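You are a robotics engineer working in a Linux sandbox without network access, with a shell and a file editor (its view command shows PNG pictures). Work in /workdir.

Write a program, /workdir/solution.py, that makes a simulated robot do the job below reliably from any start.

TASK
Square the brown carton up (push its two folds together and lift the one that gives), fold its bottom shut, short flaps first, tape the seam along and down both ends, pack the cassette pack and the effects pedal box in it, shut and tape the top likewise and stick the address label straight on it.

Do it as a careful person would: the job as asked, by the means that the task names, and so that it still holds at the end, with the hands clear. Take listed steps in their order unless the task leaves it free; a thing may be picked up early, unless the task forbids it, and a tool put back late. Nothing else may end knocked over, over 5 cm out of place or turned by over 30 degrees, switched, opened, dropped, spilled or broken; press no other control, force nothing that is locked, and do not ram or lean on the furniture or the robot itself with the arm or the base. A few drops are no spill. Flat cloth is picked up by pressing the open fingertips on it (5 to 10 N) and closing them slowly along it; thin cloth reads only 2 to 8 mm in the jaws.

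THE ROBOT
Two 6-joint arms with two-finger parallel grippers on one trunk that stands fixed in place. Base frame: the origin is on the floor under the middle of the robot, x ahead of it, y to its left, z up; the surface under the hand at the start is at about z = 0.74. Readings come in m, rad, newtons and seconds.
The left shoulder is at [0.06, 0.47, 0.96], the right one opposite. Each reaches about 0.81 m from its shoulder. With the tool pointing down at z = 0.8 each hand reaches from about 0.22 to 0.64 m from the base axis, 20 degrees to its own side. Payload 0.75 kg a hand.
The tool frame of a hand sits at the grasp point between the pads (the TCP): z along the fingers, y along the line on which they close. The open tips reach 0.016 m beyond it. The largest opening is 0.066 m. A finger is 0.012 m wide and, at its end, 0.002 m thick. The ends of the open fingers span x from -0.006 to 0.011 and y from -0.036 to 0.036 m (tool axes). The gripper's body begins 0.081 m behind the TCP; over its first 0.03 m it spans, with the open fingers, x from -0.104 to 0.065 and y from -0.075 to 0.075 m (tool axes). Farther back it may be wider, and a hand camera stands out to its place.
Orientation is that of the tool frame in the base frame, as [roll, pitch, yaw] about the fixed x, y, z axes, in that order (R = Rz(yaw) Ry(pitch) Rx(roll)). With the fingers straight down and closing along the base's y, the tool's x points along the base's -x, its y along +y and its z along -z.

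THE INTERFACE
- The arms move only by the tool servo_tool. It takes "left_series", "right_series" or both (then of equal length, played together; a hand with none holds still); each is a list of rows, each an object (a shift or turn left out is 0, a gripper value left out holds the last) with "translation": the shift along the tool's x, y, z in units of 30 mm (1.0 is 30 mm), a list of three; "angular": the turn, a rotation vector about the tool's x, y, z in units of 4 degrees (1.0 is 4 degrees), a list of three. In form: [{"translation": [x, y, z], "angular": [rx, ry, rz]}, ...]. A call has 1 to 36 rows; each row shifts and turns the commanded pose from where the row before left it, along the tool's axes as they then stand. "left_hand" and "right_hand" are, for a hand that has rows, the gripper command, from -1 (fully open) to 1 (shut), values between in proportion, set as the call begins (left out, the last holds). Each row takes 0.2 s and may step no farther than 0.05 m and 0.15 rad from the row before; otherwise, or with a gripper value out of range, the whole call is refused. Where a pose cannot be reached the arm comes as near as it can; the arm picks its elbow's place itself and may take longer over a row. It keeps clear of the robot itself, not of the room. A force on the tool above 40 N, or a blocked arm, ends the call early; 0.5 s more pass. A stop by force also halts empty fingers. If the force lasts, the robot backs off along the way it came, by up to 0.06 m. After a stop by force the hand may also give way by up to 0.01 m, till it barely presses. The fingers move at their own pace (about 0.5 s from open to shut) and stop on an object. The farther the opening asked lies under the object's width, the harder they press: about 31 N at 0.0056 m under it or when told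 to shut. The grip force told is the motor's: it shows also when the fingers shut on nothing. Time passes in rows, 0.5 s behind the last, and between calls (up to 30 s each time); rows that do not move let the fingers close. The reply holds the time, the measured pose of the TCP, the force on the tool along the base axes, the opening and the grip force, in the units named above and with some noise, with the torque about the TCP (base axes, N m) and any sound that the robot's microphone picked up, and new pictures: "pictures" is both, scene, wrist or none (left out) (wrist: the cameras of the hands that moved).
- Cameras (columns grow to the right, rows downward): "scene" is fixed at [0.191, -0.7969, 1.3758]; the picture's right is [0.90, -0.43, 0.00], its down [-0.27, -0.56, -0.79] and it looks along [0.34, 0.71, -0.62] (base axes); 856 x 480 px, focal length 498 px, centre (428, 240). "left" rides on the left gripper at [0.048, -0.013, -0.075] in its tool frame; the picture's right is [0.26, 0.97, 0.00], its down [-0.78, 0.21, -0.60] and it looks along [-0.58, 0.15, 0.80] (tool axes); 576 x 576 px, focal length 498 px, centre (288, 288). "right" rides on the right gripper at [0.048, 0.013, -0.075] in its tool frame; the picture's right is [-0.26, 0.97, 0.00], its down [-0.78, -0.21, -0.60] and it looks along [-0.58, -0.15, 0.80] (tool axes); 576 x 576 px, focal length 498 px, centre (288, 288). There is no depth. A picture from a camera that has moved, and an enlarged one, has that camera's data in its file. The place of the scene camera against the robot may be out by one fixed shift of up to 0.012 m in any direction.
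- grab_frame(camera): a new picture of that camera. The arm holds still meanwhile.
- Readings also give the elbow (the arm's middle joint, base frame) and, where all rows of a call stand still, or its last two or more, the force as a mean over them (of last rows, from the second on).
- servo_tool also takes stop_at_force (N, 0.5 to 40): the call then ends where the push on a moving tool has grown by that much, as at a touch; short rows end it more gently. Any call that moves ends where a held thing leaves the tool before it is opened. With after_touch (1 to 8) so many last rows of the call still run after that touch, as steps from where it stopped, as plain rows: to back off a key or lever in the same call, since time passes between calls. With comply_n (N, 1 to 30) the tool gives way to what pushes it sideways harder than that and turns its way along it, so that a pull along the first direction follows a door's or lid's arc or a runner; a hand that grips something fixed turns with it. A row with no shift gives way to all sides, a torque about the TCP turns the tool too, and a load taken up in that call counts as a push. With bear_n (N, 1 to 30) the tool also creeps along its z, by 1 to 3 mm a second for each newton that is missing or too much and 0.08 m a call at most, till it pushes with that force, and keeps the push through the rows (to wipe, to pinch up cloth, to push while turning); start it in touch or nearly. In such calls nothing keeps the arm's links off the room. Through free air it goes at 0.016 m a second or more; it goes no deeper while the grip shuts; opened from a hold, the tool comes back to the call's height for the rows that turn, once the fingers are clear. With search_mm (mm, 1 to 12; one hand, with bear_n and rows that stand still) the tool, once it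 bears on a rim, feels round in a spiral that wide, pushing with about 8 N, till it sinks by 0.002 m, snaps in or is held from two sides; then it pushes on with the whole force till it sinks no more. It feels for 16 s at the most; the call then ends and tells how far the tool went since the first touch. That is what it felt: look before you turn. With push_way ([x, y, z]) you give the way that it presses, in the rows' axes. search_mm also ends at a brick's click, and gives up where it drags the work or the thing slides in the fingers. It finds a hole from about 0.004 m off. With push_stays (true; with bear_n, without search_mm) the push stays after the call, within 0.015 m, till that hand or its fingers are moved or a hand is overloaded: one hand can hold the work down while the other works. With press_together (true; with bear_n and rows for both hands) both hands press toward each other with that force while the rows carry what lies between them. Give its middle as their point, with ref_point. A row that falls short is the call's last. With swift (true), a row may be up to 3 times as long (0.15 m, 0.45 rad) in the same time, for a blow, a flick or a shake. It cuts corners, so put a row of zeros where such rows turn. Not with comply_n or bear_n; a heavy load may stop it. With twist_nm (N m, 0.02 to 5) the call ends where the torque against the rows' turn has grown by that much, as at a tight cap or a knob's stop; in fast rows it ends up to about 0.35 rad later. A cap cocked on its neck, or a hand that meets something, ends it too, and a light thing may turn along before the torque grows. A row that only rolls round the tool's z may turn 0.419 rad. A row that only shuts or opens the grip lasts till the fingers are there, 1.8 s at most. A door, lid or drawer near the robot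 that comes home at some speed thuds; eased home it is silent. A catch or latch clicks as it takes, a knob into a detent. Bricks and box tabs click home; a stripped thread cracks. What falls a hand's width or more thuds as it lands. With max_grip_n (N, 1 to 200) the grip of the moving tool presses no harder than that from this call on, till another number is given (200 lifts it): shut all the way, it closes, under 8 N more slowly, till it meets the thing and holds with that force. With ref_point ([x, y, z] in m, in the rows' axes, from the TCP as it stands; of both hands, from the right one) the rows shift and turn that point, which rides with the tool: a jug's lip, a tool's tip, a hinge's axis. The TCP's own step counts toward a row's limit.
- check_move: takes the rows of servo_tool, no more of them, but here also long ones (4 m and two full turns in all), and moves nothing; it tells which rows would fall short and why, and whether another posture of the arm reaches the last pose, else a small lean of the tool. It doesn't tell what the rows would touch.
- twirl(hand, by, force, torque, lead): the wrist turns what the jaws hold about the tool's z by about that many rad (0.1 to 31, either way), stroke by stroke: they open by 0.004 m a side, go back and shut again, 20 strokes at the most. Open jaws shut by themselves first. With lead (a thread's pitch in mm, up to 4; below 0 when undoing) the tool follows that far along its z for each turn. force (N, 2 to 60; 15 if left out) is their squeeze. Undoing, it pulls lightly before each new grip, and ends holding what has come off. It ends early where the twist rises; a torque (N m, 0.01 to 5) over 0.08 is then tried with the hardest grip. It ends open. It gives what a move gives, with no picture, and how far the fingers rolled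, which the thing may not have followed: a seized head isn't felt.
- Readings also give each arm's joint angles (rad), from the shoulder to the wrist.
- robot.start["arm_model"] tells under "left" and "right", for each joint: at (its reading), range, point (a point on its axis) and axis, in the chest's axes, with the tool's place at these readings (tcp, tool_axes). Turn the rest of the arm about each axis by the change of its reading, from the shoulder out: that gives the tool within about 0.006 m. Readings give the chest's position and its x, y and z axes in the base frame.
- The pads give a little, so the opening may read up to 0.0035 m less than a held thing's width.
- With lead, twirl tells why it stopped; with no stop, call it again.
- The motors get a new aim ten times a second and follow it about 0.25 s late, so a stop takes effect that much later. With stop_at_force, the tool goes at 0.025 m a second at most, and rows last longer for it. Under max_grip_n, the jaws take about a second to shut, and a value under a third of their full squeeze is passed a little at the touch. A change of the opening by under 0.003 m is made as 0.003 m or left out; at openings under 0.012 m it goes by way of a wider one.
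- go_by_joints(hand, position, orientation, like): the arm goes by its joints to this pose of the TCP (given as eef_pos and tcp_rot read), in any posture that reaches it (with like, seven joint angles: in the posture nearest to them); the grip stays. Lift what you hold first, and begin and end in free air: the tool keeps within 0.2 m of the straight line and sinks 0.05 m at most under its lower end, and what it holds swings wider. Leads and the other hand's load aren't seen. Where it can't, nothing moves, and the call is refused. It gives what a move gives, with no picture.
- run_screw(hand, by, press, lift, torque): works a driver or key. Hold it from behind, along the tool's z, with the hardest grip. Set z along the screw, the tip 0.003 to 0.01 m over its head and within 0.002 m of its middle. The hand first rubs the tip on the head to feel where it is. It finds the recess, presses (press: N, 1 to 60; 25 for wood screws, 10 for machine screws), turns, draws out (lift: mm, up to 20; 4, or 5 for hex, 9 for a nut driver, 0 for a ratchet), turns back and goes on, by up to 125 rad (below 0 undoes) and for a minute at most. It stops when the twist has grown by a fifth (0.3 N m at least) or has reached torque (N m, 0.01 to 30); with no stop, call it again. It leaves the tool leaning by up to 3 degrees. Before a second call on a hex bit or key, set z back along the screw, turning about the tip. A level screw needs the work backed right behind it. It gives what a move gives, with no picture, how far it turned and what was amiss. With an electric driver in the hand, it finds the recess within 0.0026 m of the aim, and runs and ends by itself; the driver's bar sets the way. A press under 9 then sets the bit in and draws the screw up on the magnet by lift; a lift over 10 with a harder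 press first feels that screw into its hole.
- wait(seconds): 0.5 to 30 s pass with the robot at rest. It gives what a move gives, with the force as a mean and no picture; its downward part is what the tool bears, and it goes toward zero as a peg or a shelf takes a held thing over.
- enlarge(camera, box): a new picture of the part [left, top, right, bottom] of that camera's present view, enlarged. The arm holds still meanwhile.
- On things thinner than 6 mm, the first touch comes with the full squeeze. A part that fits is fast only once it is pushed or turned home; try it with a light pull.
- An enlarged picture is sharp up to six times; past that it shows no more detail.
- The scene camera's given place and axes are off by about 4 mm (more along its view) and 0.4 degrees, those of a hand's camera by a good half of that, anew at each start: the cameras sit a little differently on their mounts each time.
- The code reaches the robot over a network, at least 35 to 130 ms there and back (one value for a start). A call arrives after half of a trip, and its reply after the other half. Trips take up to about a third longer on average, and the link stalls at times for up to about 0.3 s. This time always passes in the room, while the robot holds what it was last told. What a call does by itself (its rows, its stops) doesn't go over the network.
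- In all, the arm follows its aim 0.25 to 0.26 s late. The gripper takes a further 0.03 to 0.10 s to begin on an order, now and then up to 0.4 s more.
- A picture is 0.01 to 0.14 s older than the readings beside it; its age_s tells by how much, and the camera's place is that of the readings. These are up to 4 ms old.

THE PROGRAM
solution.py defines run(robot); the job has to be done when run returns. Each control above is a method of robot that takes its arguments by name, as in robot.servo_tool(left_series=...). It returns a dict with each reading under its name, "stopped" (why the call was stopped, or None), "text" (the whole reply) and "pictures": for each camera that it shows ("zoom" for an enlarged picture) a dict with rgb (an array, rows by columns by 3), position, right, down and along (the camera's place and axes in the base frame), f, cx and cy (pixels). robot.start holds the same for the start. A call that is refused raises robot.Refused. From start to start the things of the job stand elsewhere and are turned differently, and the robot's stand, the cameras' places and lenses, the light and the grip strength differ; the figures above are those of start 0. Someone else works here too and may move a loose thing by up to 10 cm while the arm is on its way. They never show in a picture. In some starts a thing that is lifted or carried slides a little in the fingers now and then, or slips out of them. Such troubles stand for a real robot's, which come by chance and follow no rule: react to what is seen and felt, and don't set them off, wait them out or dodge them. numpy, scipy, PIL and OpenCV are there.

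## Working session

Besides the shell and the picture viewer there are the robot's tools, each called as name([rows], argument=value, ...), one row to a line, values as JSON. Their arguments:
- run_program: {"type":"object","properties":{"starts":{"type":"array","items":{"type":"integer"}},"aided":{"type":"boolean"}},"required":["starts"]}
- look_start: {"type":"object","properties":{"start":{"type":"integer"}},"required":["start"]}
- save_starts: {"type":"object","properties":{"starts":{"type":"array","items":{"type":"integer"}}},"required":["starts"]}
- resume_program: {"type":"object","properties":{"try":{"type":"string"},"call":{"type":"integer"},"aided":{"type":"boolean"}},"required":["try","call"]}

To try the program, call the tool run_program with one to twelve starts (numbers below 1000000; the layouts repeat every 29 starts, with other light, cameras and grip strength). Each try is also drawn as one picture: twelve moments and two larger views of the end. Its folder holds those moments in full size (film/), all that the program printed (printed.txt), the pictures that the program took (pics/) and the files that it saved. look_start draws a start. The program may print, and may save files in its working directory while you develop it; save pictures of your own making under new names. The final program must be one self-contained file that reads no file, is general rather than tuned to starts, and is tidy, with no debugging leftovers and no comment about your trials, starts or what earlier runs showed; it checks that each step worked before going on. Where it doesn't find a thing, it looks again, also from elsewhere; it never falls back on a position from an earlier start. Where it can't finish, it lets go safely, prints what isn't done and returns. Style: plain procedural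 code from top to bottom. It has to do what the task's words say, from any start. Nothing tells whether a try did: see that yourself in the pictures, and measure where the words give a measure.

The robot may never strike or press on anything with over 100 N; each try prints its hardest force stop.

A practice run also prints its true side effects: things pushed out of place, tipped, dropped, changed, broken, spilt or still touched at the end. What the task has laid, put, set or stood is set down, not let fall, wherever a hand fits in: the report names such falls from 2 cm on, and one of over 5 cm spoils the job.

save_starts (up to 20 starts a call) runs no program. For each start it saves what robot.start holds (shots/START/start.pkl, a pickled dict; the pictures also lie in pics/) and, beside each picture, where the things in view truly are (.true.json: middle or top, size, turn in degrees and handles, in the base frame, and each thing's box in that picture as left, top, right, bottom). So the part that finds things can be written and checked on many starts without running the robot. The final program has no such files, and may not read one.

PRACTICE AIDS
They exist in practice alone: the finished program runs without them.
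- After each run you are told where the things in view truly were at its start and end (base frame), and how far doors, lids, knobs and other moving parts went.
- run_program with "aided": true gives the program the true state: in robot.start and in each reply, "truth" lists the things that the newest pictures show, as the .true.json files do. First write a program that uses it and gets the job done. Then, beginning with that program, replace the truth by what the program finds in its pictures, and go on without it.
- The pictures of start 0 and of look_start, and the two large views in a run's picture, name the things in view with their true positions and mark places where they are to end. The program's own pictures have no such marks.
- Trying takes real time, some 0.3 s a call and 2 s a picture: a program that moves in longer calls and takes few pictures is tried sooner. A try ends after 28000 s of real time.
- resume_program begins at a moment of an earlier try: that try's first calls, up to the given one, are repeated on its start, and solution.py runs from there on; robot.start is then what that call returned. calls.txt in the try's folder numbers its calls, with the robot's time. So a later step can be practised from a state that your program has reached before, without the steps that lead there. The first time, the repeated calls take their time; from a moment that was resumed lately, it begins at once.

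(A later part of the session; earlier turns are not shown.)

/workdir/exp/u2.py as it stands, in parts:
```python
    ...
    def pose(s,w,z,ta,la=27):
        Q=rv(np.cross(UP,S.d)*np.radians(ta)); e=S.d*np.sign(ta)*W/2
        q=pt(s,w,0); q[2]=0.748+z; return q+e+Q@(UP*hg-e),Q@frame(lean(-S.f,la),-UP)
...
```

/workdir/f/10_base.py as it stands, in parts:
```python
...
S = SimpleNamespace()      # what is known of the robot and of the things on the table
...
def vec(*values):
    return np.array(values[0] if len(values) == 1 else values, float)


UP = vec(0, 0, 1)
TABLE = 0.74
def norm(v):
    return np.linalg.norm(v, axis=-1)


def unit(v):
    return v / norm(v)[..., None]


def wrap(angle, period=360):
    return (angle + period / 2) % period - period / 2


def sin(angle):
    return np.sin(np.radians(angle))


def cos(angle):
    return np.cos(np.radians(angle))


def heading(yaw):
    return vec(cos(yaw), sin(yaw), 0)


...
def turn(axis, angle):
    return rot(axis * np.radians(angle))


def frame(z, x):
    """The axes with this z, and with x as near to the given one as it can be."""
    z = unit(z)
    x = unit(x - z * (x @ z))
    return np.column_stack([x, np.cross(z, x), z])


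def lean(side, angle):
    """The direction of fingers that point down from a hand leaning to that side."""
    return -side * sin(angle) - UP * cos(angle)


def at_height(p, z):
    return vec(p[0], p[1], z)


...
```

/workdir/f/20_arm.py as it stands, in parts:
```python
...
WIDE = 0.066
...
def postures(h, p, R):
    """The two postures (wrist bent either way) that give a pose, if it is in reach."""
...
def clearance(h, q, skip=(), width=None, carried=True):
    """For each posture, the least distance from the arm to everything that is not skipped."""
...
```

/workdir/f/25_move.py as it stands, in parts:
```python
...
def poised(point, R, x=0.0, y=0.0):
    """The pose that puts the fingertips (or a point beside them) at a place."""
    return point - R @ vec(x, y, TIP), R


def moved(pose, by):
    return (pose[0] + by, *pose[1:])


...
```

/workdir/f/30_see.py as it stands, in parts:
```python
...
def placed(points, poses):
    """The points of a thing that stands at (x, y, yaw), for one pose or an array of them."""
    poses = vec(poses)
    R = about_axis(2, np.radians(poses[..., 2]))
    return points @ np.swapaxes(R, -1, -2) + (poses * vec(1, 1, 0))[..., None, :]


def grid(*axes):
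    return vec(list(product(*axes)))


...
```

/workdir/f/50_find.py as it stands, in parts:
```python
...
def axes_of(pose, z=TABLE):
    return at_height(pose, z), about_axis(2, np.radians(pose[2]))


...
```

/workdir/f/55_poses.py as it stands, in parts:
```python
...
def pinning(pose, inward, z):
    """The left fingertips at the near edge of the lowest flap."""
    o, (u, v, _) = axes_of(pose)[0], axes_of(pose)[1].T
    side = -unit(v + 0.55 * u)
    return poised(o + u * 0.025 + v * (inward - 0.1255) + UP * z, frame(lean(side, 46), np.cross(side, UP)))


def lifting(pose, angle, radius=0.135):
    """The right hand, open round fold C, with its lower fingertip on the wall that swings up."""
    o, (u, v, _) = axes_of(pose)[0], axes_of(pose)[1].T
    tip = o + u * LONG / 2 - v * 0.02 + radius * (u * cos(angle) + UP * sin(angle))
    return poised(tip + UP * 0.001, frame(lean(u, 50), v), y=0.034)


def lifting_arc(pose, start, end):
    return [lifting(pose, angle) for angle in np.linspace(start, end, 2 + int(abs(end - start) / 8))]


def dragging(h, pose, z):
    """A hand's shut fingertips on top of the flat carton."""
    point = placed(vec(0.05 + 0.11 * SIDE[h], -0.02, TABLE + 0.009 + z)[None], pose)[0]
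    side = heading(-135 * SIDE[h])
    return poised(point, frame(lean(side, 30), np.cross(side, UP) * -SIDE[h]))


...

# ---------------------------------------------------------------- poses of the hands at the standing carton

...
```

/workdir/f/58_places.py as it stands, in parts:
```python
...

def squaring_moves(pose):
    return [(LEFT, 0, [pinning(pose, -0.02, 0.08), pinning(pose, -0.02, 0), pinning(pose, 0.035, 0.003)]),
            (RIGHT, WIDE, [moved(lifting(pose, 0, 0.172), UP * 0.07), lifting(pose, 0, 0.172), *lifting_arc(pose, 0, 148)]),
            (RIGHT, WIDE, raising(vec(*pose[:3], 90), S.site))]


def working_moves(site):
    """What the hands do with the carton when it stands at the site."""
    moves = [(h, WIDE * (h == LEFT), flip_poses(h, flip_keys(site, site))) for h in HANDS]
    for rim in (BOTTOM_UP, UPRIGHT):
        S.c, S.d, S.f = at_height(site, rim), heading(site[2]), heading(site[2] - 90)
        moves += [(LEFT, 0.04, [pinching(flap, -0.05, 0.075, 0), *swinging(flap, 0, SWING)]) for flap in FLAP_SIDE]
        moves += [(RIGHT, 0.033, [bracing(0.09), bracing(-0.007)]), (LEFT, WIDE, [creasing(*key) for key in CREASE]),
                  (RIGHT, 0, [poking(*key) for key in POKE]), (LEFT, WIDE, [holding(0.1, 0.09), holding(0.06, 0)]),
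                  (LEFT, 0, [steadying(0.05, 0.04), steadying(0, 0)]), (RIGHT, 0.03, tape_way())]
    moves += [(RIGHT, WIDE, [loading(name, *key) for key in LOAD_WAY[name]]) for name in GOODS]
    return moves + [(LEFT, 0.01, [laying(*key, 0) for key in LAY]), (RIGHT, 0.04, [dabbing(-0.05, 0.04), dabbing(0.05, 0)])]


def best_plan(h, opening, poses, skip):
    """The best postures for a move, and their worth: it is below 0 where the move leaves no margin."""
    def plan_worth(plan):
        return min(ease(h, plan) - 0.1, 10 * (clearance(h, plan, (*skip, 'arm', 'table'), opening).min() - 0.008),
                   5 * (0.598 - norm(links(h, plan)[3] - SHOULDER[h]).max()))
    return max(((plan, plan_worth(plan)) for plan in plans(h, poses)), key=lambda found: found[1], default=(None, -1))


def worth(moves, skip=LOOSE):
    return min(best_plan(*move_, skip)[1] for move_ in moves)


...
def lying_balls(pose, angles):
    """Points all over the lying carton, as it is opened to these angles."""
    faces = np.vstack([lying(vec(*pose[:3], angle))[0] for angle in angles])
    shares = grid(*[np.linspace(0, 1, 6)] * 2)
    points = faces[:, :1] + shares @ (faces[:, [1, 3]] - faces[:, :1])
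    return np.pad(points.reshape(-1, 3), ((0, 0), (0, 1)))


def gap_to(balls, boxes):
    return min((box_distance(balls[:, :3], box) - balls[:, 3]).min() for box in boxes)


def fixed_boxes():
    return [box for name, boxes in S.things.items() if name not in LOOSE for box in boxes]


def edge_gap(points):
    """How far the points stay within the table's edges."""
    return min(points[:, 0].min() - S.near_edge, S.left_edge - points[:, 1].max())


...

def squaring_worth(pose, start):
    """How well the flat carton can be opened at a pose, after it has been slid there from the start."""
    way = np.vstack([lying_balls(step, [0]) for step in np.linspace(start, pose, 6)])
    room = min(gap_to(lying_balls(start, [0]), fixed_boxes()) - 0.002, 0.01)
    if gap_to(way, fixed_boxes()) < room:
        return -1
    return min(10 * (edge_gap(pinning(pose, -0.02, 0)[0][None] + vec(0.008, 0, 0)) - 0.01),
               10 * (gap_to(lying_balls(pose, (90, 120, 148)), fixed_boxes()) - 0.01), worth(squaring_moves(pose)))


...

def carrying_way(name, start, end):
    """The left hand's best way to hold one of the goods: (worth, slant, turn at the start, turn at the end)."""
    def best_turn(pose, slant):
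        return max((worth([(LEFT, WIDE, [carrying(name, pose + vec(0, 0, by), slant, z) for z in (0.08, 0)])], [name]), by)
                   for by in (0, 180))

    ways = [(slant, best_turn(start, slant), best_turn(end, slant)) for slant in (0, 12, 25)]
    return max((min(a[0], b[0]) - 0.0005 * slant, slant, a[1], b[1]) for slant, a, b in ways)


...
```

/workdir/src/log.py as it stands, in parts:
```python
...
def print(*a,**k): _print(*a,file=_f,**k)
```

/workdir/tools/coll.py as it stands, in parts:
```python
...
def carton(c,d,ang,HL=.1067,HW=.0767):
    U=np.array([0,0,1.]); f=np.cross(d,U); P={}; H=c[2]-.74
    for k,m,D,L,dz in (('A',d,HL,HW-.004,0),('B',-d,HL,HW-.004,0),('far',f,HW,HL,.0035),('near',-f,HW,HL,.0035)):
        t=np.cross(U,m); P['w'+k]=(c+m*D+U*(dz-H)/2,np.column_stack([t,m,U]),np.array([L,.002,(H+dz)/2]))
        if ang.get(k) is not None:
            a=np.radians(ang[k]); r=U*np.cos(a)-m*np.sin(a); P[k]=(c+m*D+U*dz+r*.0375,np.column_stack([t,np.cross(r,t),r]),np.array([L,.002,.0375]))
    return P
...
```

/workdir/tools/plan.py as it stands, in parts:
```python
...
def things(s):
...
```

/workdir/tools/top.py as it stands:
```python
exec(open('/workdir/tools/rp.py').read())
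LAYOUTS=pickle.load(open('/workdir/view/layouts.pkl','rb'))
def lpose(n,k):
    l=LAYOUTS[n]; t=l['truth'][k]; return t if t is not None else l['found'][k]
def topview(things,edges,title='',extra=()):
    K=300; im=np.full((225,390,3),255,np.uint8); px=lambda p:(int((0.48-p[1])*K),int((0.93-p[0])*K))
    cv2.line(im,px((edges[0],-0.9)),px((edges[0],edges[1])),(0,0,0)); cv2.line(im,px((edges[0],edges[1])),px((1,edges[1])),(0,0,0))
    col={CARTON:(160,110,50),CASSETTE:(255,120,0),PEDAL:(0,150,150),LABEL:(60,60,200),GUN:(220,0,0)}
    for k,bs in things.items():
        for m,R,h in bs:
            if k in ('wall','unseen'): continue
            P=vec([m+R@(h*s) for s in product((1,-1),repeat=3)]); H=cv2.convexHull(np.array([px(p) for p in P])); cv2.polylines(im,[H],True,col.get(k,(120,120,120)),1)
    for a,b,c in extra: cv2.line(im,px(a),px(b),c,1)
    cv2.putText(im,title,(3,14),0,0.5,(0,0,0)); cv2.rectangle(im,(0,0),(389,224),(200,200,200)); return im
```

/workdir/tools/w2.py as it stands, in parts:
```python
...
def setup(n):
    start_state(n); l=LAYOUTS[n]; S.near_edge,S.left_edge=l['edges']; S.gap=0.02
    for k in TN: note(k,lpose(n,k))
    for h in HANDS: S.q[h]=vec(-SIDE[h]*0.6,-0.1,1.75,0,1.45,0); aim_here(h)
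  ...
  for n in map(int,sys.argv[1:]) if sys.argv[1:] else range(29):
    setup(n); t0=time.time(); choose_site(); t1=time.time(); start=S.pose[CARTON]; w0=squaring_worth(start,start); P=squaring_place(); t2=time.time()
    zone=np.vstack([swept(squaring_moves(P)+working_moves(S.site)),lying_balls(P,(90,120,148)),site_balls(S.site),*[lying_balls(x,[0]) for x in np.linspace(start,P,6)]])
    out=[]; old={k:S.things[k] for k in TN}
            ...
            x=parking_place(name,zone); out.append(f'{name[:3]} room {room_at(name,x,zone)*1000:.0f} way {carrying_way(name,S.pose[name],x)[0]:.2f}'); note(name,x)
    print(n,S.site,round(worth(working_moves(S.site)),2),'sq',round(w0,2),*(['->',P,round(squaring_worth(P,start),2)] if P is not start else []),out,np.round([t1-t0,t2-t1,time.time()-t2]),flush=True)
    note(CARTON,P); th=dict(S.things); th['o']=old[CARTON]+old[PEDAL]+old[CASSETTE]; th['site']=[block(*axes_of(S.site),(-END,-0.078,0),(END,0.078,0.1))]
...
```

```bash
cd /workdir; ls runs/023_start9 runs/027_start9; for r in 022 023 025 027 028; do echo "## $r"; cat runs/${r}_start9/log.txt 2>/dev/null| grep -v "^ *$" | cut -c1-190 | head -${N:-22}; done 2>&1 | head -100
```

```text
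runs/023_start9:
calls.txt
film
film.png
log.txt
pics
printed.txt
solution.py
state.pkl

runs/027_start9:
calls.txt
film
film.png
log.txt
pics
printed.txt
solution.py
state.pkl
## 022
[6]  l p [ 0.342 -0.065  0.755] err [ 2.1 -0.9  4.1] [-0.1 -0.6 -0.1] F [-2.4, 5.9, 3.4] w 0.0 26.0
[9]  l p [ 0.339 -0.063  0.761] err [-0.7  1.4  0.5] [0.3 0.3 0.1] F [-1.3, 7.6, 2.5] w 0.0 25.7
[11]  l p [ 0.36  -0.065  0.762] err [-0.3 -0.4  1.7] [0.  0.  0.2] F [-3.7, 6.8, 4.3] w 0.0 25.5
   T[12]: brown carton [0.491, -0.055, 0.742] yaw -90.0 tilt 0 | bb=0 bt=0 bw=178 fb=0 ft=0 lb=0 lt=0 lw=2 
[13]  l p [ 0.362 -0.067  0.756] err [ 1.7 -2.5  7.1] [-0.2 -0.1  0.1] F [-1.5, 5.4, 5.3] w 0.0 25.5
   T[15]: brown carton [0.492, -0.056, 0.742] yaw -90.0 tilt 0 | bb=0 bt=0 bw=178 fb=-0 ft=0 lb=0 lt=0 lw=2 
[23]  r p [ 0.473 -0.322  0.776] err [ 1.4 -0.6  7.2] [0.3 0.  0.1] F [-11.8, -3.7, 14.0] w 0.0649 0.1
[24]  r p [ 0.476 -0.287  0.777] err [ 4.1 -1.   5.7] [-0.1 -0.6  0.1] F [-1.5, -2.0, -2.0] w 0.066 0.1
   T[25]: brown carton [0.491, -0.052, 0.742] yaw -89.0 tilt 0 | bb=0 bt=0 bw=177 fb=-0 ft=0 lb=0 lt=0 lw=3 
[26]  r p [ 0.472 -0.285  0.799] err [ 0.3 -1.  -1.1] [0.  0.1 0.3] F [4.8, -1.4, -5.6] w 0.066 0.1
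[26]  l p [ 0.363 -0.069  0.756] err [ 3.1 -4.5  7.1] [-0.5 -0.4 -0.2] F [-1.8, 2.3, 5.9] w 0.0 25.7
   T[27]: brown carton [0.491, -0.051, 0.745] yaw -90.0 tilt 1 | bb=0 bt=0 bw=170 fb=-0 ft=0 lb=0 lt=0 lw=10 
[28]  r p [ 0.472 -0.277  0.833] err [ 0.4 -3.  -0.8] [-0.2  0.3 -0.1] F [2.6, -2.1, -5.8] w 0.066 0.1
[28]  l p [ 0.364 -0.068  0.756] err [ 4.5 -4.1  7.3] [-0.6 -0.5 -0.1] F [-0.2, 1.5, 5.7] w 0.0 26.0
   T[29]: brown carton [0.491, -0.049, 0.754] yaw -89.0 tilt 6 | bb=0 bt=0 bw=159 fb=-0 ft=0 lb=0 lt=0 lw=21 
[30]  r p [ 0.474 -0.243  0.879] err [ 1.5 -5.  -0.7] [-0.3  0.  -0.1] F [0.1, -1.3, -4.8] w 0.066 0.1
[30]  l p [ 0.365 -0.068  0.756] err [ 5.  -3.6  7. ] [-0.5 -0.4  0. ] F [-0.3, 1.8, 4.6] w 0.0 26.3
   T[31]: brown carton [0.492, -0.048, 0.748] yaw -88.0 tilt 3 | bb=0 bt=0 bw=135 fb=-0 ft=0 lb=0 lt=0 lw=45 rb=-0 rt=-0 rw=45 
[32]  r p [ 0.474 -0.156  0.913] err [ 2.1 -4.4  1.4] [-0.7 -0.5 -0.3] F [-4.7, -3.6, 0.7] w 0.066 0.0
[32]  l p [ 0.365 -0.068  0.756] err [ 4.7 -3.8  6.8] [-0.5 -0.4 -0.1] F [-0.1, 0.6, 5.2] w 0.0 25.6
   T[33]: brown carton [0.492, -0.044, 0.743] yaw -88.0 tilt 1 | bb=2 bt=0 bw=96 fb=1 ft=0 lb=0 lt=1 lw=84 rb=-0 rt=-0 rw=84 
## 023
   T[35]: brown carton [0.492, -0.044, 0.742] yaw -88.0 tilt 0 | bb=2 bt=0 bw=135 fb=-0 ft=0 lb=0 lt=1 lw=45 rb=-0 rt=-0 rw=45 
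   T[37]: brown carton [0.492, -0.044, 0.742] yaw -88.0 tilt 0 | bb=2 bt=0 bw=136 fb=-0 ft=0 lb=0 lt=1 lw=44 rb=-0 rt=-0 rw=44 
[38]  r p [ 0.476 -0.125  0.9  ] err [ 3.  -5.3  1.1] [-0.7 -0.4 -0. ] F [-5.0, -4.2, 0.4] w 0.066 0.0
   T[39]: brown carton [0.493, -0.043, 0.742] yaw -87.0 tilt 0 | bb=2 bt=0 bw=83 fb=-0 ft=0 lb=0 lt=2 lw=97 rb=-0 rt=-0 rw=97 
   T[41]: brown carton [0.493, -0.043, 0.742] yaw -87.0 tilt 0 | bb=2 bt=0 bw=135 fb=-0 ft=0 lb=0 lt=1 lw=45 rb=-0 rt=-0 rw=45 
[42]  r p [ 0.476 -0.099  0.896] err [ 3.5 -4.   3.3] [-0.5 -0.4 -0.3] F [-4.7, -4.8, 2.3] w 0.066 0.1
   T[43]: brown carton [0.493, -0.043, 0.742] yaw -87.0 tilt 0 | bb=2 bt=0 bw=71 fb=-0 ft=0 lb=0 lt=3 lw=109 rb=-0 rt=-0 rw=109 
   T[45]: brown carton [0.493, -0.043, 0.742] yaw -87.0 tilt 0 | bb=2 bt=0 bw=132 fb=-0 ft=0 lb=0 lt=1 lw=48 rb=-0 rt=-0 rw=48 
[46]  r p [ 0.476 -0.075  0.883] err [ 3.7 -3.   3.5] [-0.3 -0.4 -0.4] F [-6.7, -5.6, 2.8] w 0.066 0.0
   T[47]: brown carton [0.493, -0.043, 0.742] yaw -87.0 tilt 0 | bb=2 bt=0 bw=59 fb=-0 ft=0 lb=0 lt=2 lw=121 rb=-0 rt=-0 rw=121 
   T[49]: brown carton [0.493, -0.043, 0.742] yaw -87.0 tilt 0 | bb=2 bt=0 bw=119 fb=-0 ft=0 lb=0 lt=1 lw=61 rb=-0 rt=-0 rw=61 
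   T[51]: brown carton [0.493, -0.043, 0.742] yaw -87.0 tilt 0 | bb=2 bt=0 bw=119 fb=-0 ft=0 lb=0 lt=1 lw=61 rb=-0 rt=-0 rw=61 
## 025
94 0
   T[36]: brown carton [0.492, -0.044, 0.742] yaw -88.0 tilt 0 | bb=2 bt=0 bw=88 fb=-0 lb=0 lt=2 lw=92 rb=-0 rt=-0 rw=92 
   T[38]: brown carton [0.492, -0.044, 0.742] yaw -88.0 tilt 0 | bb=2 bt=0 bw=143 fb=-0 ft=0 lb=0 lt=1 lw=37 rb=-0 rt=-0 rw=37 
94 5
   T[41]: brown carton [0.492, -0.044, 0.742] yaw -88.0 tilt 0 | bb=2 bt=0 bw=88 fb=-0 lb=0 lt=2 lw=92 rb=-0 rt=-0 rw=92 
   T[43]: brown carton [0.492, -0.044, 0.742] yaw -88.0 tilt 0 | bb=2 bt=0 bw=138 fb=-0 ft=0 lb=0 lt=2 lw=42 rb=-0 rt=-0 rw=42 
94 25
   T[46]: brown carton [0.492, -0.044, 0.742] yaw -88.0 tilt 0 | bb=2 bt=0 bw=88 fb=-0 lb=0 lt=2 lw=92 rb=-0 rt=-0 rw=92 
   T[48]: brown carton [0.492, -0.044, 0.742] yaw -88.0 tilt 0 | bb=2 bt=0 bw=137 fb=-0 ft=0 lb=0 lt=2 lw=43 rb=-0 rt=-0 rw=43 
110 0
   T[50]: brown carton [0.492, -0.044, 0.742] yaw -88.0 tilt 0 | bb=2 bt=0 bw=73 fb=-0 ft=0 lb=0 lt=3 lw=107 rb=-0 rt=-0 rw=107 
   T[52]: brown carton [0.492, -0.043, 0.742] yaw -88.0 tilt 0 | bb=2 bt=0 bw=138 fb=-0 ft=0 lb=0 lw=42 rb=-0 rt=-0 rw=42 
110 5
   T[55]: brown carton [0.492, -0.043, 0.742] yaw -88.0 tilt 0 | bb=2 bt=0 bw=73 fb=-0 ft=0 lb=0 lt=3 lw=107 rb=-0 rt=-0 rw=107 
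   T[57]: brown carton [0.492, -0.042, 0.742] yaw -87.0 tilt 0 | bb=2 bt=0 bw=137 fb=-0 ft=0 lb=0 lt=1 lw=43 rb=-0 rt=-0 rw=43 
110 25
   T[60]: brown carton [0.492, -0.042, 0.742] yaw -87.0 tilt 0 | bb=2 bt=0 bw=73 fb=-0 ft=0 lb=0 lt=3 lw=107 rb=-0 rt=-0 rw=107 
   T[62]: brown carton [0.492, -0.041, 0.742] yaw -87.0 tilt 0 | bb=2 bt=0 bw=137 fb=-0 ft=0 lb=0 lw=43 rb=-0 rt=-0 rw=43 
## 027
84 -> 27.900000000000006
later 27.900000000000006
94 5 92.5 -> 42.400000000000006
94 30 92.7 -> 44.400000000000006
110 1 108.4 -> 53.5
110 30 109.0 -> 59.7
later 59.7
## 028
   T[67]: brown carton [0.497, -0.04, 0.743] yaw -88.0 tilt 1 | bb=2 bt=-3 bw=45 fb=0 ft=0 lb=0 lt=7 lw=135 rb=-0 rt=-0 rw=135 
   T[70]: brown carton [0.497, -0.042, 0.742] yaw -89.0 tilt 0 | bb=2 bt=-1 bw=87 fb=-0 lb=0 lt=1 lw=93 rb=-0 rt=-0 rw=93 
   T[72]: brown carton [0.497, -0.042, 0.742] yaw -89.0 tilt 0 | bb=2 bt=-1 bw=87 fb=-0 lb=0 lt=1 lw=93 rb=-0 rt=-0 rw=93 
[79]  l p [0.494 0.082 0.856] err [-0.9  1.4 -1.8] [ 0.3  0.  -0.2] F [-6.6, 3.8, 1.2] w 0.066 0.0
[79]  r p [ 0.5   -0.165  0.857] err [ 1.4 -0.8  0. ] [-0.4 -0.2  0.2] F [-5.5, -2.5, 0.0] w 0.066 0.2
[80]  l p [0.475 0.054 0.861] err [-19.9 -26.2   3.9] [-2.   0.8 -1.5] F [-5.3, 4.5, 0.8] w 0.066 0.2
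[80]  r p [ 0.485 -0.136  0.863] err [-14.2  28.9   5.5] [1.7 0.3 2. ] F [-5.8, -3.6, 0.8] w 0.066 0.1
   T[81]: brown carton [0.492, -0.066, 0.786] yaw -90.0 tilt 25 | bb=2 bt=-1 bw=45 fb=0 ft=0 lb=0 lt=1 lw=135 rb=-0 rt=-0 rw=135 
[82]  l p [ 0.426 -0.05   0.866] err [-23.8 -22.2   8.5] [-2.   1.  -1.6] F [-6.4, 9.4, 0.3] w 0.066 0.1
[82]  r p [ 0.444 -0.246  0.868] err [-6.  26.7 10.6] [2.8 0.3 1.8] F [5.6, -0.1, -1.2] w 0.066 0.0
   T[84]: brown carton [0.492, -0.201, 0.742] yaw -92.0 tilt 0 | bb=2 bt=-1 bw=81 fb=0 lb=1 lt=1 lw=99 rb=0 rt=-0 rw=99 
UNREACHABLE right [ 0.4742 -0.334   0.8307] [ 0.3378  0.7777 -0.5302] 0.25778075710567977 [-0.0555  0.4972  2.1136  1.5523  0.9196  3.1019]
ll last):
  File "solution.py", line 261, in run
    try: _run(p)
         ~~~~^^^
  File "solution.py", line 233, in run
    mboth(lambda h:clamp(h,c,u,0.13,-q)); settle('left'); settle('right'); mboth(lambda h:clamp(h,c,u,0.107,-q),step=0.005)
    ~~~~~^^^^^^^^^^^^^^^^^^^^^^^^^^^^^^^
  File "solution.py", line 207, in mboth
    def mboth(f,step=0.02,**kw): return play(**{h:path(h,f(h),step=step) for h in HANDS},**kw)
                                        ~~~~^^^^^^^^^^^^^^^^^^^^^^^^^^^^^^^^^^^^^^^^^^^^^^^^^^
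```

```bash
cd /workdir; cat > /tmp/t.py <<'E'
__name__='x'
exec(open('/workdir/tools/w2.py').read())
def pin(pose,inward,z,k=0.55,a=0.025,sl=46):
    o,(u,v,_)=axes_of(pose)[0],axes_of(pose)[1].T; side=-unit(v+k*u)
    return poised(o+u*a+v*(inward-0.1255)+UP*z,frame(lean(side,sl),np.cross(side,UP)))
setup(2); S.things={'wall':S.things['wall']}
G=grid(np.arange(0.38,0.58,0.02),np.arange(-0.26,-0.03,0.02),np.arange(-130,-65,10))
W={}
for k,a in ((0.55,0.025),(0.7,0.0)):
    W[k,a]=vec([min(best_plan(LEFT,0,[pin(p,-0.014,0.03,k,a),pin(p,-0.014,0,k,a),pin(p,0.01,0.003,k,a)],LOOSE)[1],best_plan(*squaring_moves(p)[1],LOOSE)[1]) if not setattr(S,'site',vec(0.43,-0.15,130)) else 0 for p in G])
for n in range(29):
    setup(n); fb=fixed_boxes(); start=S.pose[CARTON]; out=[]
    g=vec([gap_to(lying_balls(p,(0,100,120,138)),fb) for p in G]); 
    for (k,a),w in W.items():
        e=vec([placed(vec([[a,-0.14,0]]),p)[0,0]-S.near_edge for p in G])
        sc=np.min([w/10+0.005,g,e],0); i=sc.argmax(); out.append(f'{(sc>0.008).sum():3d} {G[i]} {sc[i]*1000:.0f}')
    print(n,start,*out,sep=' | ',flush=True)
E
time python3 /tmp/t.py
```

```text
0 | [  0.459  -0.203 -56.   ] |  10 [   0.44   -0.2  -120.  ] 14 |  15 [   0.42   -0.22 -120.  ] 16
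1 | [  0.415  -0.232 -16.   ] | 111 [   0.46   -0.1  -110.  ] 30 | 138 [   0.46   -0.1  -100.  ] 28
2 | [  0.49   -0.055 -90.   ] | 137 [   0.48   -0.04 -120.  ] 30 | 169 [   0.48   -0.04 -120.  ] 30
3 | [   0.486   -0.189 -100.   ] |  62 [   0.48   -0.1  -110.  ] 28 |  81 [   0.48   -0.1  -100.  ] 29
4 | [   0.435   -0.139 -103.004] | 106 [   0.46   -0.12 -110.  ] 26 | 127 [  0.46  -0.04 -80.  ] 27
5 | [  0.464  -0.137 -59.   ] |  34 [   0.52   -0.14 -130.  ] 20 |  47 [   0.5    -0.12 -120.  ] 21
6 | [  0.44   -0.155 -90.   ] |  76 [   0.46   -0.14 -110.  ] 21 | 114 [   0.44   -0.16 -110.  ] 24
7 | [   0.509   -0.198 -104.   ] | 105 [   0.48   -0.1  -110.  ] 28 | 153 [   0.48   -0.1  -100.  ] 28
8 | [  0.371  -0.123 -81.   ] |  72 [  0.44  -0.04 -80.  ] 18 | 111 [  0.46  -0.04 -80.  ] 27
9 | [  0.49   -0.055 -90.   ] | 123 [   0.5    -0.04 -100.  ] 30 | 162 [   0.48   -0.04 -120.  ] 30
10 | [   0.513   -0.158 -105.   ] |  58 [   0.46   -0.14 -110.  ] 21 |  91 [   0.44   -0.16 -110.  ] 24
11 | [  0.488  -0.128 -95.   ] | 132 [   0.48   -0.04 -120.  ] 30 | 171 [   0.48   -0.08 -100.  ] 30
12 | [  0.419  -0.112 -75.   ] |  63 [   0.46   -0.12 -110.  ] 26 |  87 [   0.46   -0.12 -100.  ] 26
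13 | [  0.345  -0.143 -95.   ] |  31 [   0.44   -0.16 -110.  ] 17 |  49 [   0.44   -0.16 -110.  ] 24
14 | [  0.477  -0.092 -75.   ] |  51 [  0.48  -0.04 -90.  ] 27 |  91 [   0.48   -0.08 -100.  ] 30
15 | [   0.484   -0.125 -107.   ] | 111 [   0.5   -0.1 -110. ] 27 | 153 [   0.48   -0.08 -120.  ] 27
16 | [   0.531   -0.17  -121.   ] |   0 [   0.46   -0.22 -120.  ] 4 |   0 [   0.44   -0.22 -120.  ] 7
17 | [  0.488  -0.139 -76.   ] | 132 [   0.46   -0.1  -110.  ] 30 | 173 [   0.46   -0.1  -100.  ] 30
18 | [  0.398  -0.156 -87.   ] |  94 [   0.46   -0.14 -110.  ] 21 | 137 [  0.46  -0.04 -80.  ] 27
19 | [   0.542   -0.153 -142.18 ] |  75 [   0.48   -0.12 -110.  ] 24 | 114 [   0.48   -0.1  -120.  ] 25
20 | [  0.41   -0.121 -75.   ] |   4 [   0.42   -0.18 -120.  ] 9 |   1 [   0.4    -0.22 -120.  ] 11
21 | [  0.475  -0.126 -76.   ] |  20 [   0.44   -0.18 -120.  ] 17 |  34 [   0.42   -0.22 -120.  ] 16
22 | [  0.477  -0.153 -80.   ] |   8 [   0.42   -0.2  -120.  ] 12 |  15 [   0.42   -0.22 -120.  ] 16
23 | [  0.362  -0.117 -51.182] |  72 [   0.46   -0.1  -110.  ] 24 |  95 [   0.44   -0.1  -110.  ] 24
24 | [   0.444   -0.12  -110.   ] |  50 [   0.46   -0.14 -110.  ] 19 |  78 [   0.44   -0.16 -110.  ] 24
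25 | [   0.575   -0.219 -120.   ] |  35 [   0.5    -0.16 -120.  ] 17 |  57 [   0.48   -0.14 -110.  ] 21
26 | [  0.471  -0.112 -90.   ] | 113 [   0.48   -0.08 -110.  ] 30 | 153 [   0.48   -0.08 -100.  ] 30
27 | [   0.474   -0.115 -100.   ] | 110 [   0.46   -0.1  -110.  ] 30 | 117 [   0.46   -0.1  -100.  ] 30
28 | [  0.344  -0.069 -74.613] |  66 [   0.46   -0.12 -110.  ] 25 |  96 [   0.46   -0.12 -100.  ] 26
real	1m57.759s
user	1m56.671s
sys	0m1.059s
```

```bash
cd /workdir; python3 - <<'E'
s=open('f/55_poses.py').read()
i=s.index('def dragging('); j=s.index('# ---------------------------------------------------------------- poses of the hands at the standing')
s=s[:i]+'''def sliding(start, end):
    """Poses of the flat carton on its way to another one. It shifts first and turns later."""
    def middle(pose):
        return heading(pose[2])[:2] * SHORT / 2

    a, b = start[:2] + middle(start), end[:2] + middle(end)
    poses = [vec(*(a + (b - a) * t * (2 - t)), start[2] + wrap(end[2] - start[2]) * t) for t in np.linspace(0, 1, 8)]
    return [pose - np.r_[middle(pose), 0] for pose in poses]


def dragging(pose, z=0.0, force=0.0):
    """The right hand's open fingertips on the middle of the flat carton."""
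    o, R = axes_of(pose, TABLE + 2 * BOARD + z)
    return (*poised(o + R[:, 0] * SHORT / 2, frame(-UP, R[:, 1])), -UP * force)


def raising(pose, site):
    """The right hand pinches the upper wall of the squared carton and stands it at the site, bottom up."""
    o, (u, v, _) = axes_of(pose)[0], axes_of(pose)[1].T
    half, level = (u * cos(pose[3]) + UP * sin(pose[3])) * HALF_SHORT, frame(v, u)
    middle = o + UP * BOARD / 2 + half
    poses = [(middle + half - v * back + UP * z, turn(-u, pitch) @ level)
             for back, z, pitch in ((0.16, 0.025, 12), (0.13, 0, 6), (0.09, 0, 0), (0.058, 0, 0))]
    for t in np.r_[np.linspace(0, 1, 11), 1]:
        tilt = 90 * min(1.25 * t, 1)
        Q = turn(UP, wrap(site[2] - pose[2]) * t) @ turn(-u, tilt)
        z = TABLE + 0.1255 * sin(tilt) + 0.0785 * cos(tilt) + 0.02 * (len(poses) < 15)
        poses.append((at_height(middle[:2] + (site[:2] - middle[:2]) * t, z) + Q @ (half - v * 0.058), Q @ level))
    return poses


'''+s[j:]
open('f/55_poses.py','w').write(s)
E
cat > /tmp/t.py <<'E'
__name__='x'
exec(open('/workdir/tools/w2.py').read())
setup(2); S.site=vec(0.45,-0.135,130); S.things={'wall':S.things['wall']}
for yaw in (-120,-110,-100,-90,-80):
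  for x in (0.42,0.46,0.50):
    print(yaw,x,*[np.round([best_plan(*m,LOOSE)[1] for m in squaring_moves(vec(x,y,yaw))],2) for y in (-0.06,-0.11,-0.16,-0.21)])
P=raising(vec(0.46,-0.14,-110,90),S.site)
for p,R in P: print(p,[np.degrees(q).round() for q in postures(RIGHT,p,R)],round(clearance(RIGHT,postures(RIGHT,p,R)[0],('arm',))[0],3))
E
python3 /tmp/t.py
```

```text
-120 0.42 [ 0.05  0.04 -1.  ] [ 0.05  0.   -1.  ] [0.05 0.03 0.05] [0.01 0.11 0.15]
-120 0.46 [ 0.15  0.17 -1.  ] [-1.    0.14 -1.  ] [-1.    0.16 -0.01] [-0.06  0.22  0.1 ]
-120 0.5 [ 0.1   0.25 -1.  ] [-1.    0.25 -1.  ] [-1.    0.25 -1.  ] [-1.    0.25  0.02]
-110 0.42 [ 0.04  0.23 -1.  ] [0.04 0.23 0.  ] [0.04 0.25 0.06] [-1.    0.25  0.06]
-110 0.46 [ 0.22  0.25 -1.  ] [ 0.19  0.25 -1.  ] [0.05 0.25 0.04] [-1.    0.25  0.12]
-110 0.5 [ 0.18  0.25 -1.  ] [ 0.14  0.25 -1.  ] [-0.01  0.25 -0.04] [-1.    0.25  0.06]
-100 0.42 [-0.01  0.25 -1.  ] [-0.01  0.25 -0.08] [-0.01  0.25 -0.08] [-1.    0.25 -0.08]
-100 0.46 [ 0.19  0.25 -1.  ] [ 0.12  0.25 -0.02] [-0.06  0.25  0.07] [-1.    0.25  0.15]
-100 0.5 [ 0.2   0.25 -1.  ] [ 0.07  0.25 -1.  ] [-1.    0.25  0.  ] [-1.    0.25  0.08]
-90 0.42 [-0.09  0.25 -0.12] [-0.09  0.25 -0.12] [-1.    0.25 -0.12] [-1.    0.25 -0.12]
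-90 0.46 [ 0.16  0.25 -1.  ] [0.   0.25 0.01] [-1.    0.25  0.1 ] [-1.    0.25  0.18]
-90 0.5 [ 0.12  0.25 -1.  ] [-0.06  0.25 -1.  ] [-1.    0.25  0.03] [-1.    0.25  0.11]
-80 0.42 [-0.1   0.25 -0.08] [-1.    0.25 -0.08] [-1.    0.25 -0.08] [-1.    0.25 -0.08]
-80 0.46 [ 0.05  0.25 -1.  ] [-1.    0.25  0.04] [-1.    0.25  0.13] [-1.    0.25  0.21]
-80 0.5 [-0.01  0.24 -1.  ] [-1.    0.23 -0.02] [-1.    0.21  0.06] [-1.    0.17  0.14]
[ 0.31  -0.085  0.92 ] [array([ 82.,  38.,  93., -73.,  91.,  43.]), array([  82.,   38.,   93.,  107.,  -91., -137.])] 0.052
[ 0.338 -0.096  0.895] [array([ 78.,  43.,  94., -80.,  91.,  48.]), array([  78.,   43.,   94.,  100.,  -91., -132.])] 0.054
[ 0.375 -0.109  0.895] [array([ 73.,  46.,  95., -87.,  92.,  50.]), array([  73.,   46.,   95.,   93.,  -92., -130.])] 0.075
[ 0.405 -0.12   0.895] [array([ 69.,  46.,  95., -91.,  90.,  51.]), array([  69.,   46.,   95.,   89.,  -90., -129.])] 0.075
[ 0.405 -0.12   0.915] [array([ 69.,  43.,  96., -91.,  90.,  48.]), array([  69.,   43.,   96.,   89.,  -90., -132.])] 0.095
[ 0.423 -0.117  0.948] [array([ 67.,  41.,  81., -76.,  91.,  33.]), array([  67.,   41.,   81.,  104.,  -91., -147.])] 0.103
[ 0.441 -0.122  0.974] [array([ 62.,  43.,  63., -63.,  98.,  22.]), array([  62.,   43.,   63.,  117.,  -98., -158.])] 0.101
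[ 0.454 -0.134  0.991] [array([ 58.,  48.,  45., -53., 108.,  16.]), array([  58.,   48.,   45.,  127., -108., -164.])] 0.097
[ 0.461 -0.15   0.999] [array([ 52.,  52.,  30., -43., 117.,  17.]), array([  52.,   52.,   30.,  137., -117., -163.])] 0.094
[ 0.46  -0.169  0.999] [array([ 47.,  49.,  31., -30., 118.,  27.]), array([  47.,   49.,   31.,  150., -118., -153.])] 0.102
[ 0.452 -0.186  0.989] [array([ 42.,  39.,  47., -17., 109.,  41.]), array([  42.,   39.,   47.,  163., -109., -139.])] 0.117
[ 0.438 -0.199  0.97 ] [array([39., 29., 67., -7., 94., 53.]), array([  39.,   29.,   67.,  173.,  -94., -127.])] 0.129
[ 0.418 -0.205  0.944] [array([36., 20., 86., -0., 75., 62.]), array([  36.,   20.,   86., -180.,  -75., -118.])] 0.137
[ 0.404 -0.196  0.944] [array([39., 18., 88., -0., 74., 77.]), array([  39.,   18.,   88., -180.,  -74., -103.])] 0.138
[ 0.391 -0.184  0.944] [array([41., 18., 88.,  0., 74., 91.]), array([  41.,   18.,   88., -180.,  -74.,  -89.])] 0.138
[ 0.391 -0.184  0.923] [array([41., 19., 90.,  0., 70., 91.]), array([  41.,   19.,   90., -180.,  -70.,  -89.])] 0.137
```

```bash
cd /workdir; python3 - <<'E'
s=open('f/55_poses.py').read()
s=s.replace('''        Q = turn(UP, wrap(site[2] - pose[2]) * t) @ turn(-u, tilt)
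''','''        Q = turn(UP, wrap(site[2] - pose[2]) * t) @ turn(-u, tilt)
        over = middle + (at_height(site, 0) - middle) * t + heading(-120) * 0.075 * sin(180 * t)
''').replace("poses.append((at_height(middle[:2] + (site[:2] - middle[:2]) * t, z) + Q","poses.append((at_height(over, z) + Q")
open('f/55_poses.py','w').write(s)
E
sed -i 's/^for p,R in P.*//' /tmp/t.py; python3 /tmp/t.py
```

```text
-120 0.42 [ 0.05  0.04 -0.05] [0.05 0.   0.15] [0.05 0.03 0.25] [0.01 0.11 0.25]
-120 0.46 [ 0.15  0.17 -1.  ] [-1.    0.14  0.12] [-1.    0.16  0.25] [-0.06  0.22  0.25]
-120 0.5 [ 0.1   0.25 -1.  ] [-1.    0.25  0.08] [-1.    0.25  0.22] [-1.    0.25  0.25]
-110 0.42 [0.04 0.23 0.06] [0.04 0.23 0.06] [0.04 0.25 0.06] [-1.    0.25  0.06]
-110 0.46 [0.22 0.25 0.13] [0.19 0.25 0.25] [0.05 0.25 0.25] [-1.    0.25  0.25]
-110 0.5 [0.18 0.25 0.09] [0.14 0.25 0.2 ] [-0.01  0.25  0.25] [-1.    0.25  0.25]
-100 0.42 [-0.01  0.25 -0.08] [-0.01  0.25 -0.08] [-0.01  0.25 -0.08] [-1.    0.25 -0.08]
-100 0.46 [0.19 0.25 0.21] [0.12 0.25 0.25] [-0.06  0.25  0.25] [-1.    0.25  0.25]
-100 0.5 [0.2  0.25 0.15] [0.07 0.25 0.25] [-1.    0.25  0.25] [-1.    0.25  0.25]
-90 0.42 [-0.09  0.25 -0.12] [-0.09  0.25 -0.12] [-1.    0.25 -0.12] [-1.    0.25 -0.12]
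-90 0.46 [0.16 0.25 0.22] [0.   0.25 0.22] [-1.    0.25  0.22] [-1.    0.25  0.22]
-90 0.5 [0.12 0.25 0.2 ] [-0.06  0.25  0.25] [-1.    0.25  0.25] [-1.    0.25  0.25]
-80 0.42 [-0.1   0.25 -0.08] [-1.    0.25 -0.08] [-1.    0.25 -0.08] [-1.    0.25 -0.08]
-80 0.46 [0.05 0.25 0.25] [-1.    0.25  0.25] [-1.    0.25  0.25] [-1.    0.25  0.25]
-80 0.5 [-0.01  0.24  0.23] [-1.    0.23  0.25] [-1.    0.21  0.25] [-1.    0.17  0.25]
```

```bash
cd /workdir; python3 - <<'E'
s=open('f/55_poses.py').read()
s=s.replace("0.02 * (len(poses) < 15)","0.02 * (len(poses) < 15) + 0.025 * sin(180 * t)")
open('f/55_poses.py','w').write(s)
s=open('f/58_places.py').read()
i=s.index('def squaring_moves'); j=s.index('def working_moves')
s=s[:i]+'''def squaring_moves(pose):
    return [(LEFT, 0, [pinning(pose, -0.016, 0.035), pinning(pose, -0.016, 0), pinning(pose, 0.01, 0.003)]),
            (RIGHT, WIDE, [moved(lifting(pose, 0, 0.17), UP * 0.05), lifting(pose, 0, 0.17), *lifting_arc(pose, 0, 145)]),
            (RIGHT, WIDE, raising(vec(*pose[:3], 90), S.site))]


'''+s[j:]
i=s.index('def squaring_worth'); j=s.index('def carrying_way')
s=s[:i]+'''def squaring_room(pose):
    """The room for the left fingertips on the table, and for the walls as they are folded over."""
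    return min(edge_gap(placed(vec([[0.025, -0.142, 0]]), pose)) - 0.003,
               gap_to(lying_balls(pose, (0, 100, 120, 138)), fixed_boxes()))


def squaring_place():
    """The pose at which to open the flat carton: its present one if that will do."""
    def margin(pose):
        return min(squaring_room(pose), worth(squaring_moves(pose)) / 10 + 0.004)

    start = S.pose[CARTON]
    if margin(start) > 0.009:
        return start
    best = (margin(start) + 0.002, start)
    for pose in S.rng.uniform((0.4, -0.24, -128), (0.54, -0.04, -80), (600, 3)):
        cost = norm(pose[:2] - start[:2]) / 50 + abs(wrap(pose[2] - start[2])) / 25000
        if min(squaring_room(pose), 0.02) - cost > best[0] and postures(LEFT, *pinning(pose, 0.01, 0)):
            way = np.vstack([lying_balls(step, [0]) for step in sliding(start, pose)[2:]])
            best = max(best, (min(margin(pose), gap_to(way, fixed_boxes()) + 0.005, 0.02) - cost, pose), key=lambda x: x[0])
    return best[1]


'''+s[j:]
open('f/58_places.py','w').write(s)
s=open('tools/w2.py').read()
s=s.replace("w0=squaring_worth(start,start)","sw=lambda p:vec(squaring_room(p),worth(squaring_moves(p))/10)*1000; w0=sw(start).round()").replace("round(w0,2)","w0").replace("round(squaring_worth(P,start),2)","sw(P).round()").replace("np.linspace(start,P,6)","sliding(start,P)").replace("(90,120,148)","(100,120,140)")
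open('tools/w2.py','w').write(s)
E
time python3 tools/w2.py
```

```text
0 [  0.43  -0.15 130.  ] 0.09 sq [  36. -100.] -> [   0.442   -0.204 -119.156] [18.  7.] ['eff room 32 way 0.25', 'cas room 33 way 0.07'] [2. 3. 4.]
1 [  0.43  -0.15 130.  ] 0.09 sq [  -5. -100.] -> [   0.433   -0.108 -113.612] [34.  9.] ['eff room 30 way -1.00', 'cas room 12 way 0.17'] [2. 8. 4.]
2 [  0.45   -0.135 130.   ] 0.07 sq [29. -5.] -> [   0.492   -0.09  -100.547] [29. 18.] ['eff room 33 way 0.11'] [2. 3. 2.]
3 [  0.45   -0.135 130.   ] 0.07 sq [  25. -100.] -> [   0.488   -0.139 -115.03 ] [33. 17.] ['eff room 27 way 0.03'] [2. 3. 2.]
4 [  0.43  -0.15 130.  ] 0.09 sq [21.  7.] ['cas room 30 way 0.25'] [2. 0. 3.]
5 [  0.45   -0.135 130.   ] 0.07 sq [   0. -100.] -> [   0.477   -0.1   -120.973] [18.  6.] ['eff room 33 way 0.18'] [2. 3. 2.]
6 [  0.43  -0.15 130.  ] 0.09 sq [  33. -100.] -> [   0.448   -0.138 -114.254] [34. 18.] ['eff room 32 way 0.12'] [2. 4. 3.]
7 [  0.45   -0.135 130.   ] 0.07 sq [  24. -100.] -> [   0.488   -0.139 -115.03 ] [34. 17.] [] [2. 4. 0.]
8 [  0.43  -0.15 130.  ] 0.09 sq [ -24. -100.] -> [  0.455  -0.045 -85.748] [25. 18.] ['eff room 33 way 0.12', 'cas room 30 way 0.25'] [2. 4. 4.]
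9 [  0.45   -0.135 130.   ] 0.07 sq [25. -8.] -> [   0.492   -0.09  -100.547] [25. 16.] ['cas room 29 way 0.24'] [2. 4. 2.]
10 [  0.43  -0.15 130.  ] 0.09 sq [23. -1.] -> [   0.448   -0.138 -114.254] [21. 18.] ['eff room 43 way 0.25', 'cas room 30 way -1.00'] [2. 6. 5.]
11 [  0.45   -0.135 130.   ] 0.07 sq [ 18. -18.] -> [   0.492   -0.09  -100.547] [33. 16.] ['eff room 29 way 0.22'] [2. 4. 3.]
12 [  0.43  -0.15 130.  ] 0.09 sq [  21. -100.] -> [   0.464   -0.116 -104.547] [29. 18.] [] [2. 4. 0.]
13 [  0.43  -0.15 130.  ] 0.09 sq [ 14. -46.] -> [   0.441   -0.181 -116.319] [31. 12.] ['cas room 32 way -0.00'] [3. 5. 2.]
14 [  0.45   -0.135 130.   ] 0.07 sq [  31. -100.] -> [  0.479  -0.088 -97.619] [20. 17.] ['cas room 31 way 0.16'] [2. 3. 2.]
15 [  0.45   -0.135 130.   ] 0.07 sq [22. 15.] [] [2. 0. 0.]
16 [  0.43  -0.15 130.  ] 0.09 sq [-30.   5.] -> [   0.462   -0.23  -125.448] [ 1. -1.] [] [3. 3. 0.]
17 [  0.43  -0.15 130.  ] 0.09 sq [  31. -100.] -> [   0.488   -0.139 -115.03 ] [34. 17.] ['eff room 36 way 0.18', 'cas room 39 way 0.08'] [2. 4. 5.]
18 [  0.43  -0.15 130.  ] 0.09 sq [ -25. -100.] -> [   0.448   -0.138 -114.254] [25. 18.] ['cas room 32 way 0.25'] [2. 4. 2.]
19 [  0.45   -0.135 130.   ] 0.07 sq [  19. -100.] -> [   0.488   -0.139 -115.03 ] [34. 17.] ['eff room 31 way 0.19'] [2. 4. 3.]
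20 [  0.43  -0.15 130.  ] 0.09 sq [  16. -100.] -> [   0.43    -0.191 -112.02 ] [9. 6.] [] [2. 3. 0.]
21 [  0.43  -0.15 130.  ] 0.09 sq [ -19. -100.] -> [   0.441   -0.181 -116.319] [21. 12.] [] [2. 5. 0.]
22 [  0.43  -0.15 130.  ] 0.09 sq [ -10. -100.] -> [   0.441   -0.181 -116.319] [11. 12.] ['eff room 32 way 0.11'] [2. 3. 2.]
23 [  0.43  -0.15 130.  ] 0.09 sq [  60. -100.] -> [   0.45    -0.111 -112.738] [34. 18.] [] [2. 5. 0.]
24 [  0.43  -0.15 130.  ] 0.09 sq [11. 13.] ['eff room 30 way 0.25', 'cas room 27 way 0.21'] [2. 0. 4.]
25 [  0.45   -0.135 130.   ] 0.07 sq [  36. -100.] -> [   0.488   -0.139 -115.03 ] [22. 17.] ['cas room 19 way -1.00'] [2. 3. 2.]
26 [  0.43   -0.135 130.   ] 0.09 sq [18.  1.] -> [  0.479  -0.088 -97.619] [24. 17.] ['cas room 28 way 0.21'] [3. 3. 3.]
27 [  0.43  -0.15 130.  ] 0.09 sq [34. 10.] ['eff room 32 way 0.25', 'cas room 32 way 0.04'] [3. 0. 5.]
28 [  0.43  -0.15 130.  ] 0.09 sq [ -5. -43.] -> [   0.464   -0.116 -104.547] [25. 18.] ['cas room 32 way -1.00'] [2. 4. 2.]
real	4m3.742s
user	4m2.694s
sys	0m1.061s
```

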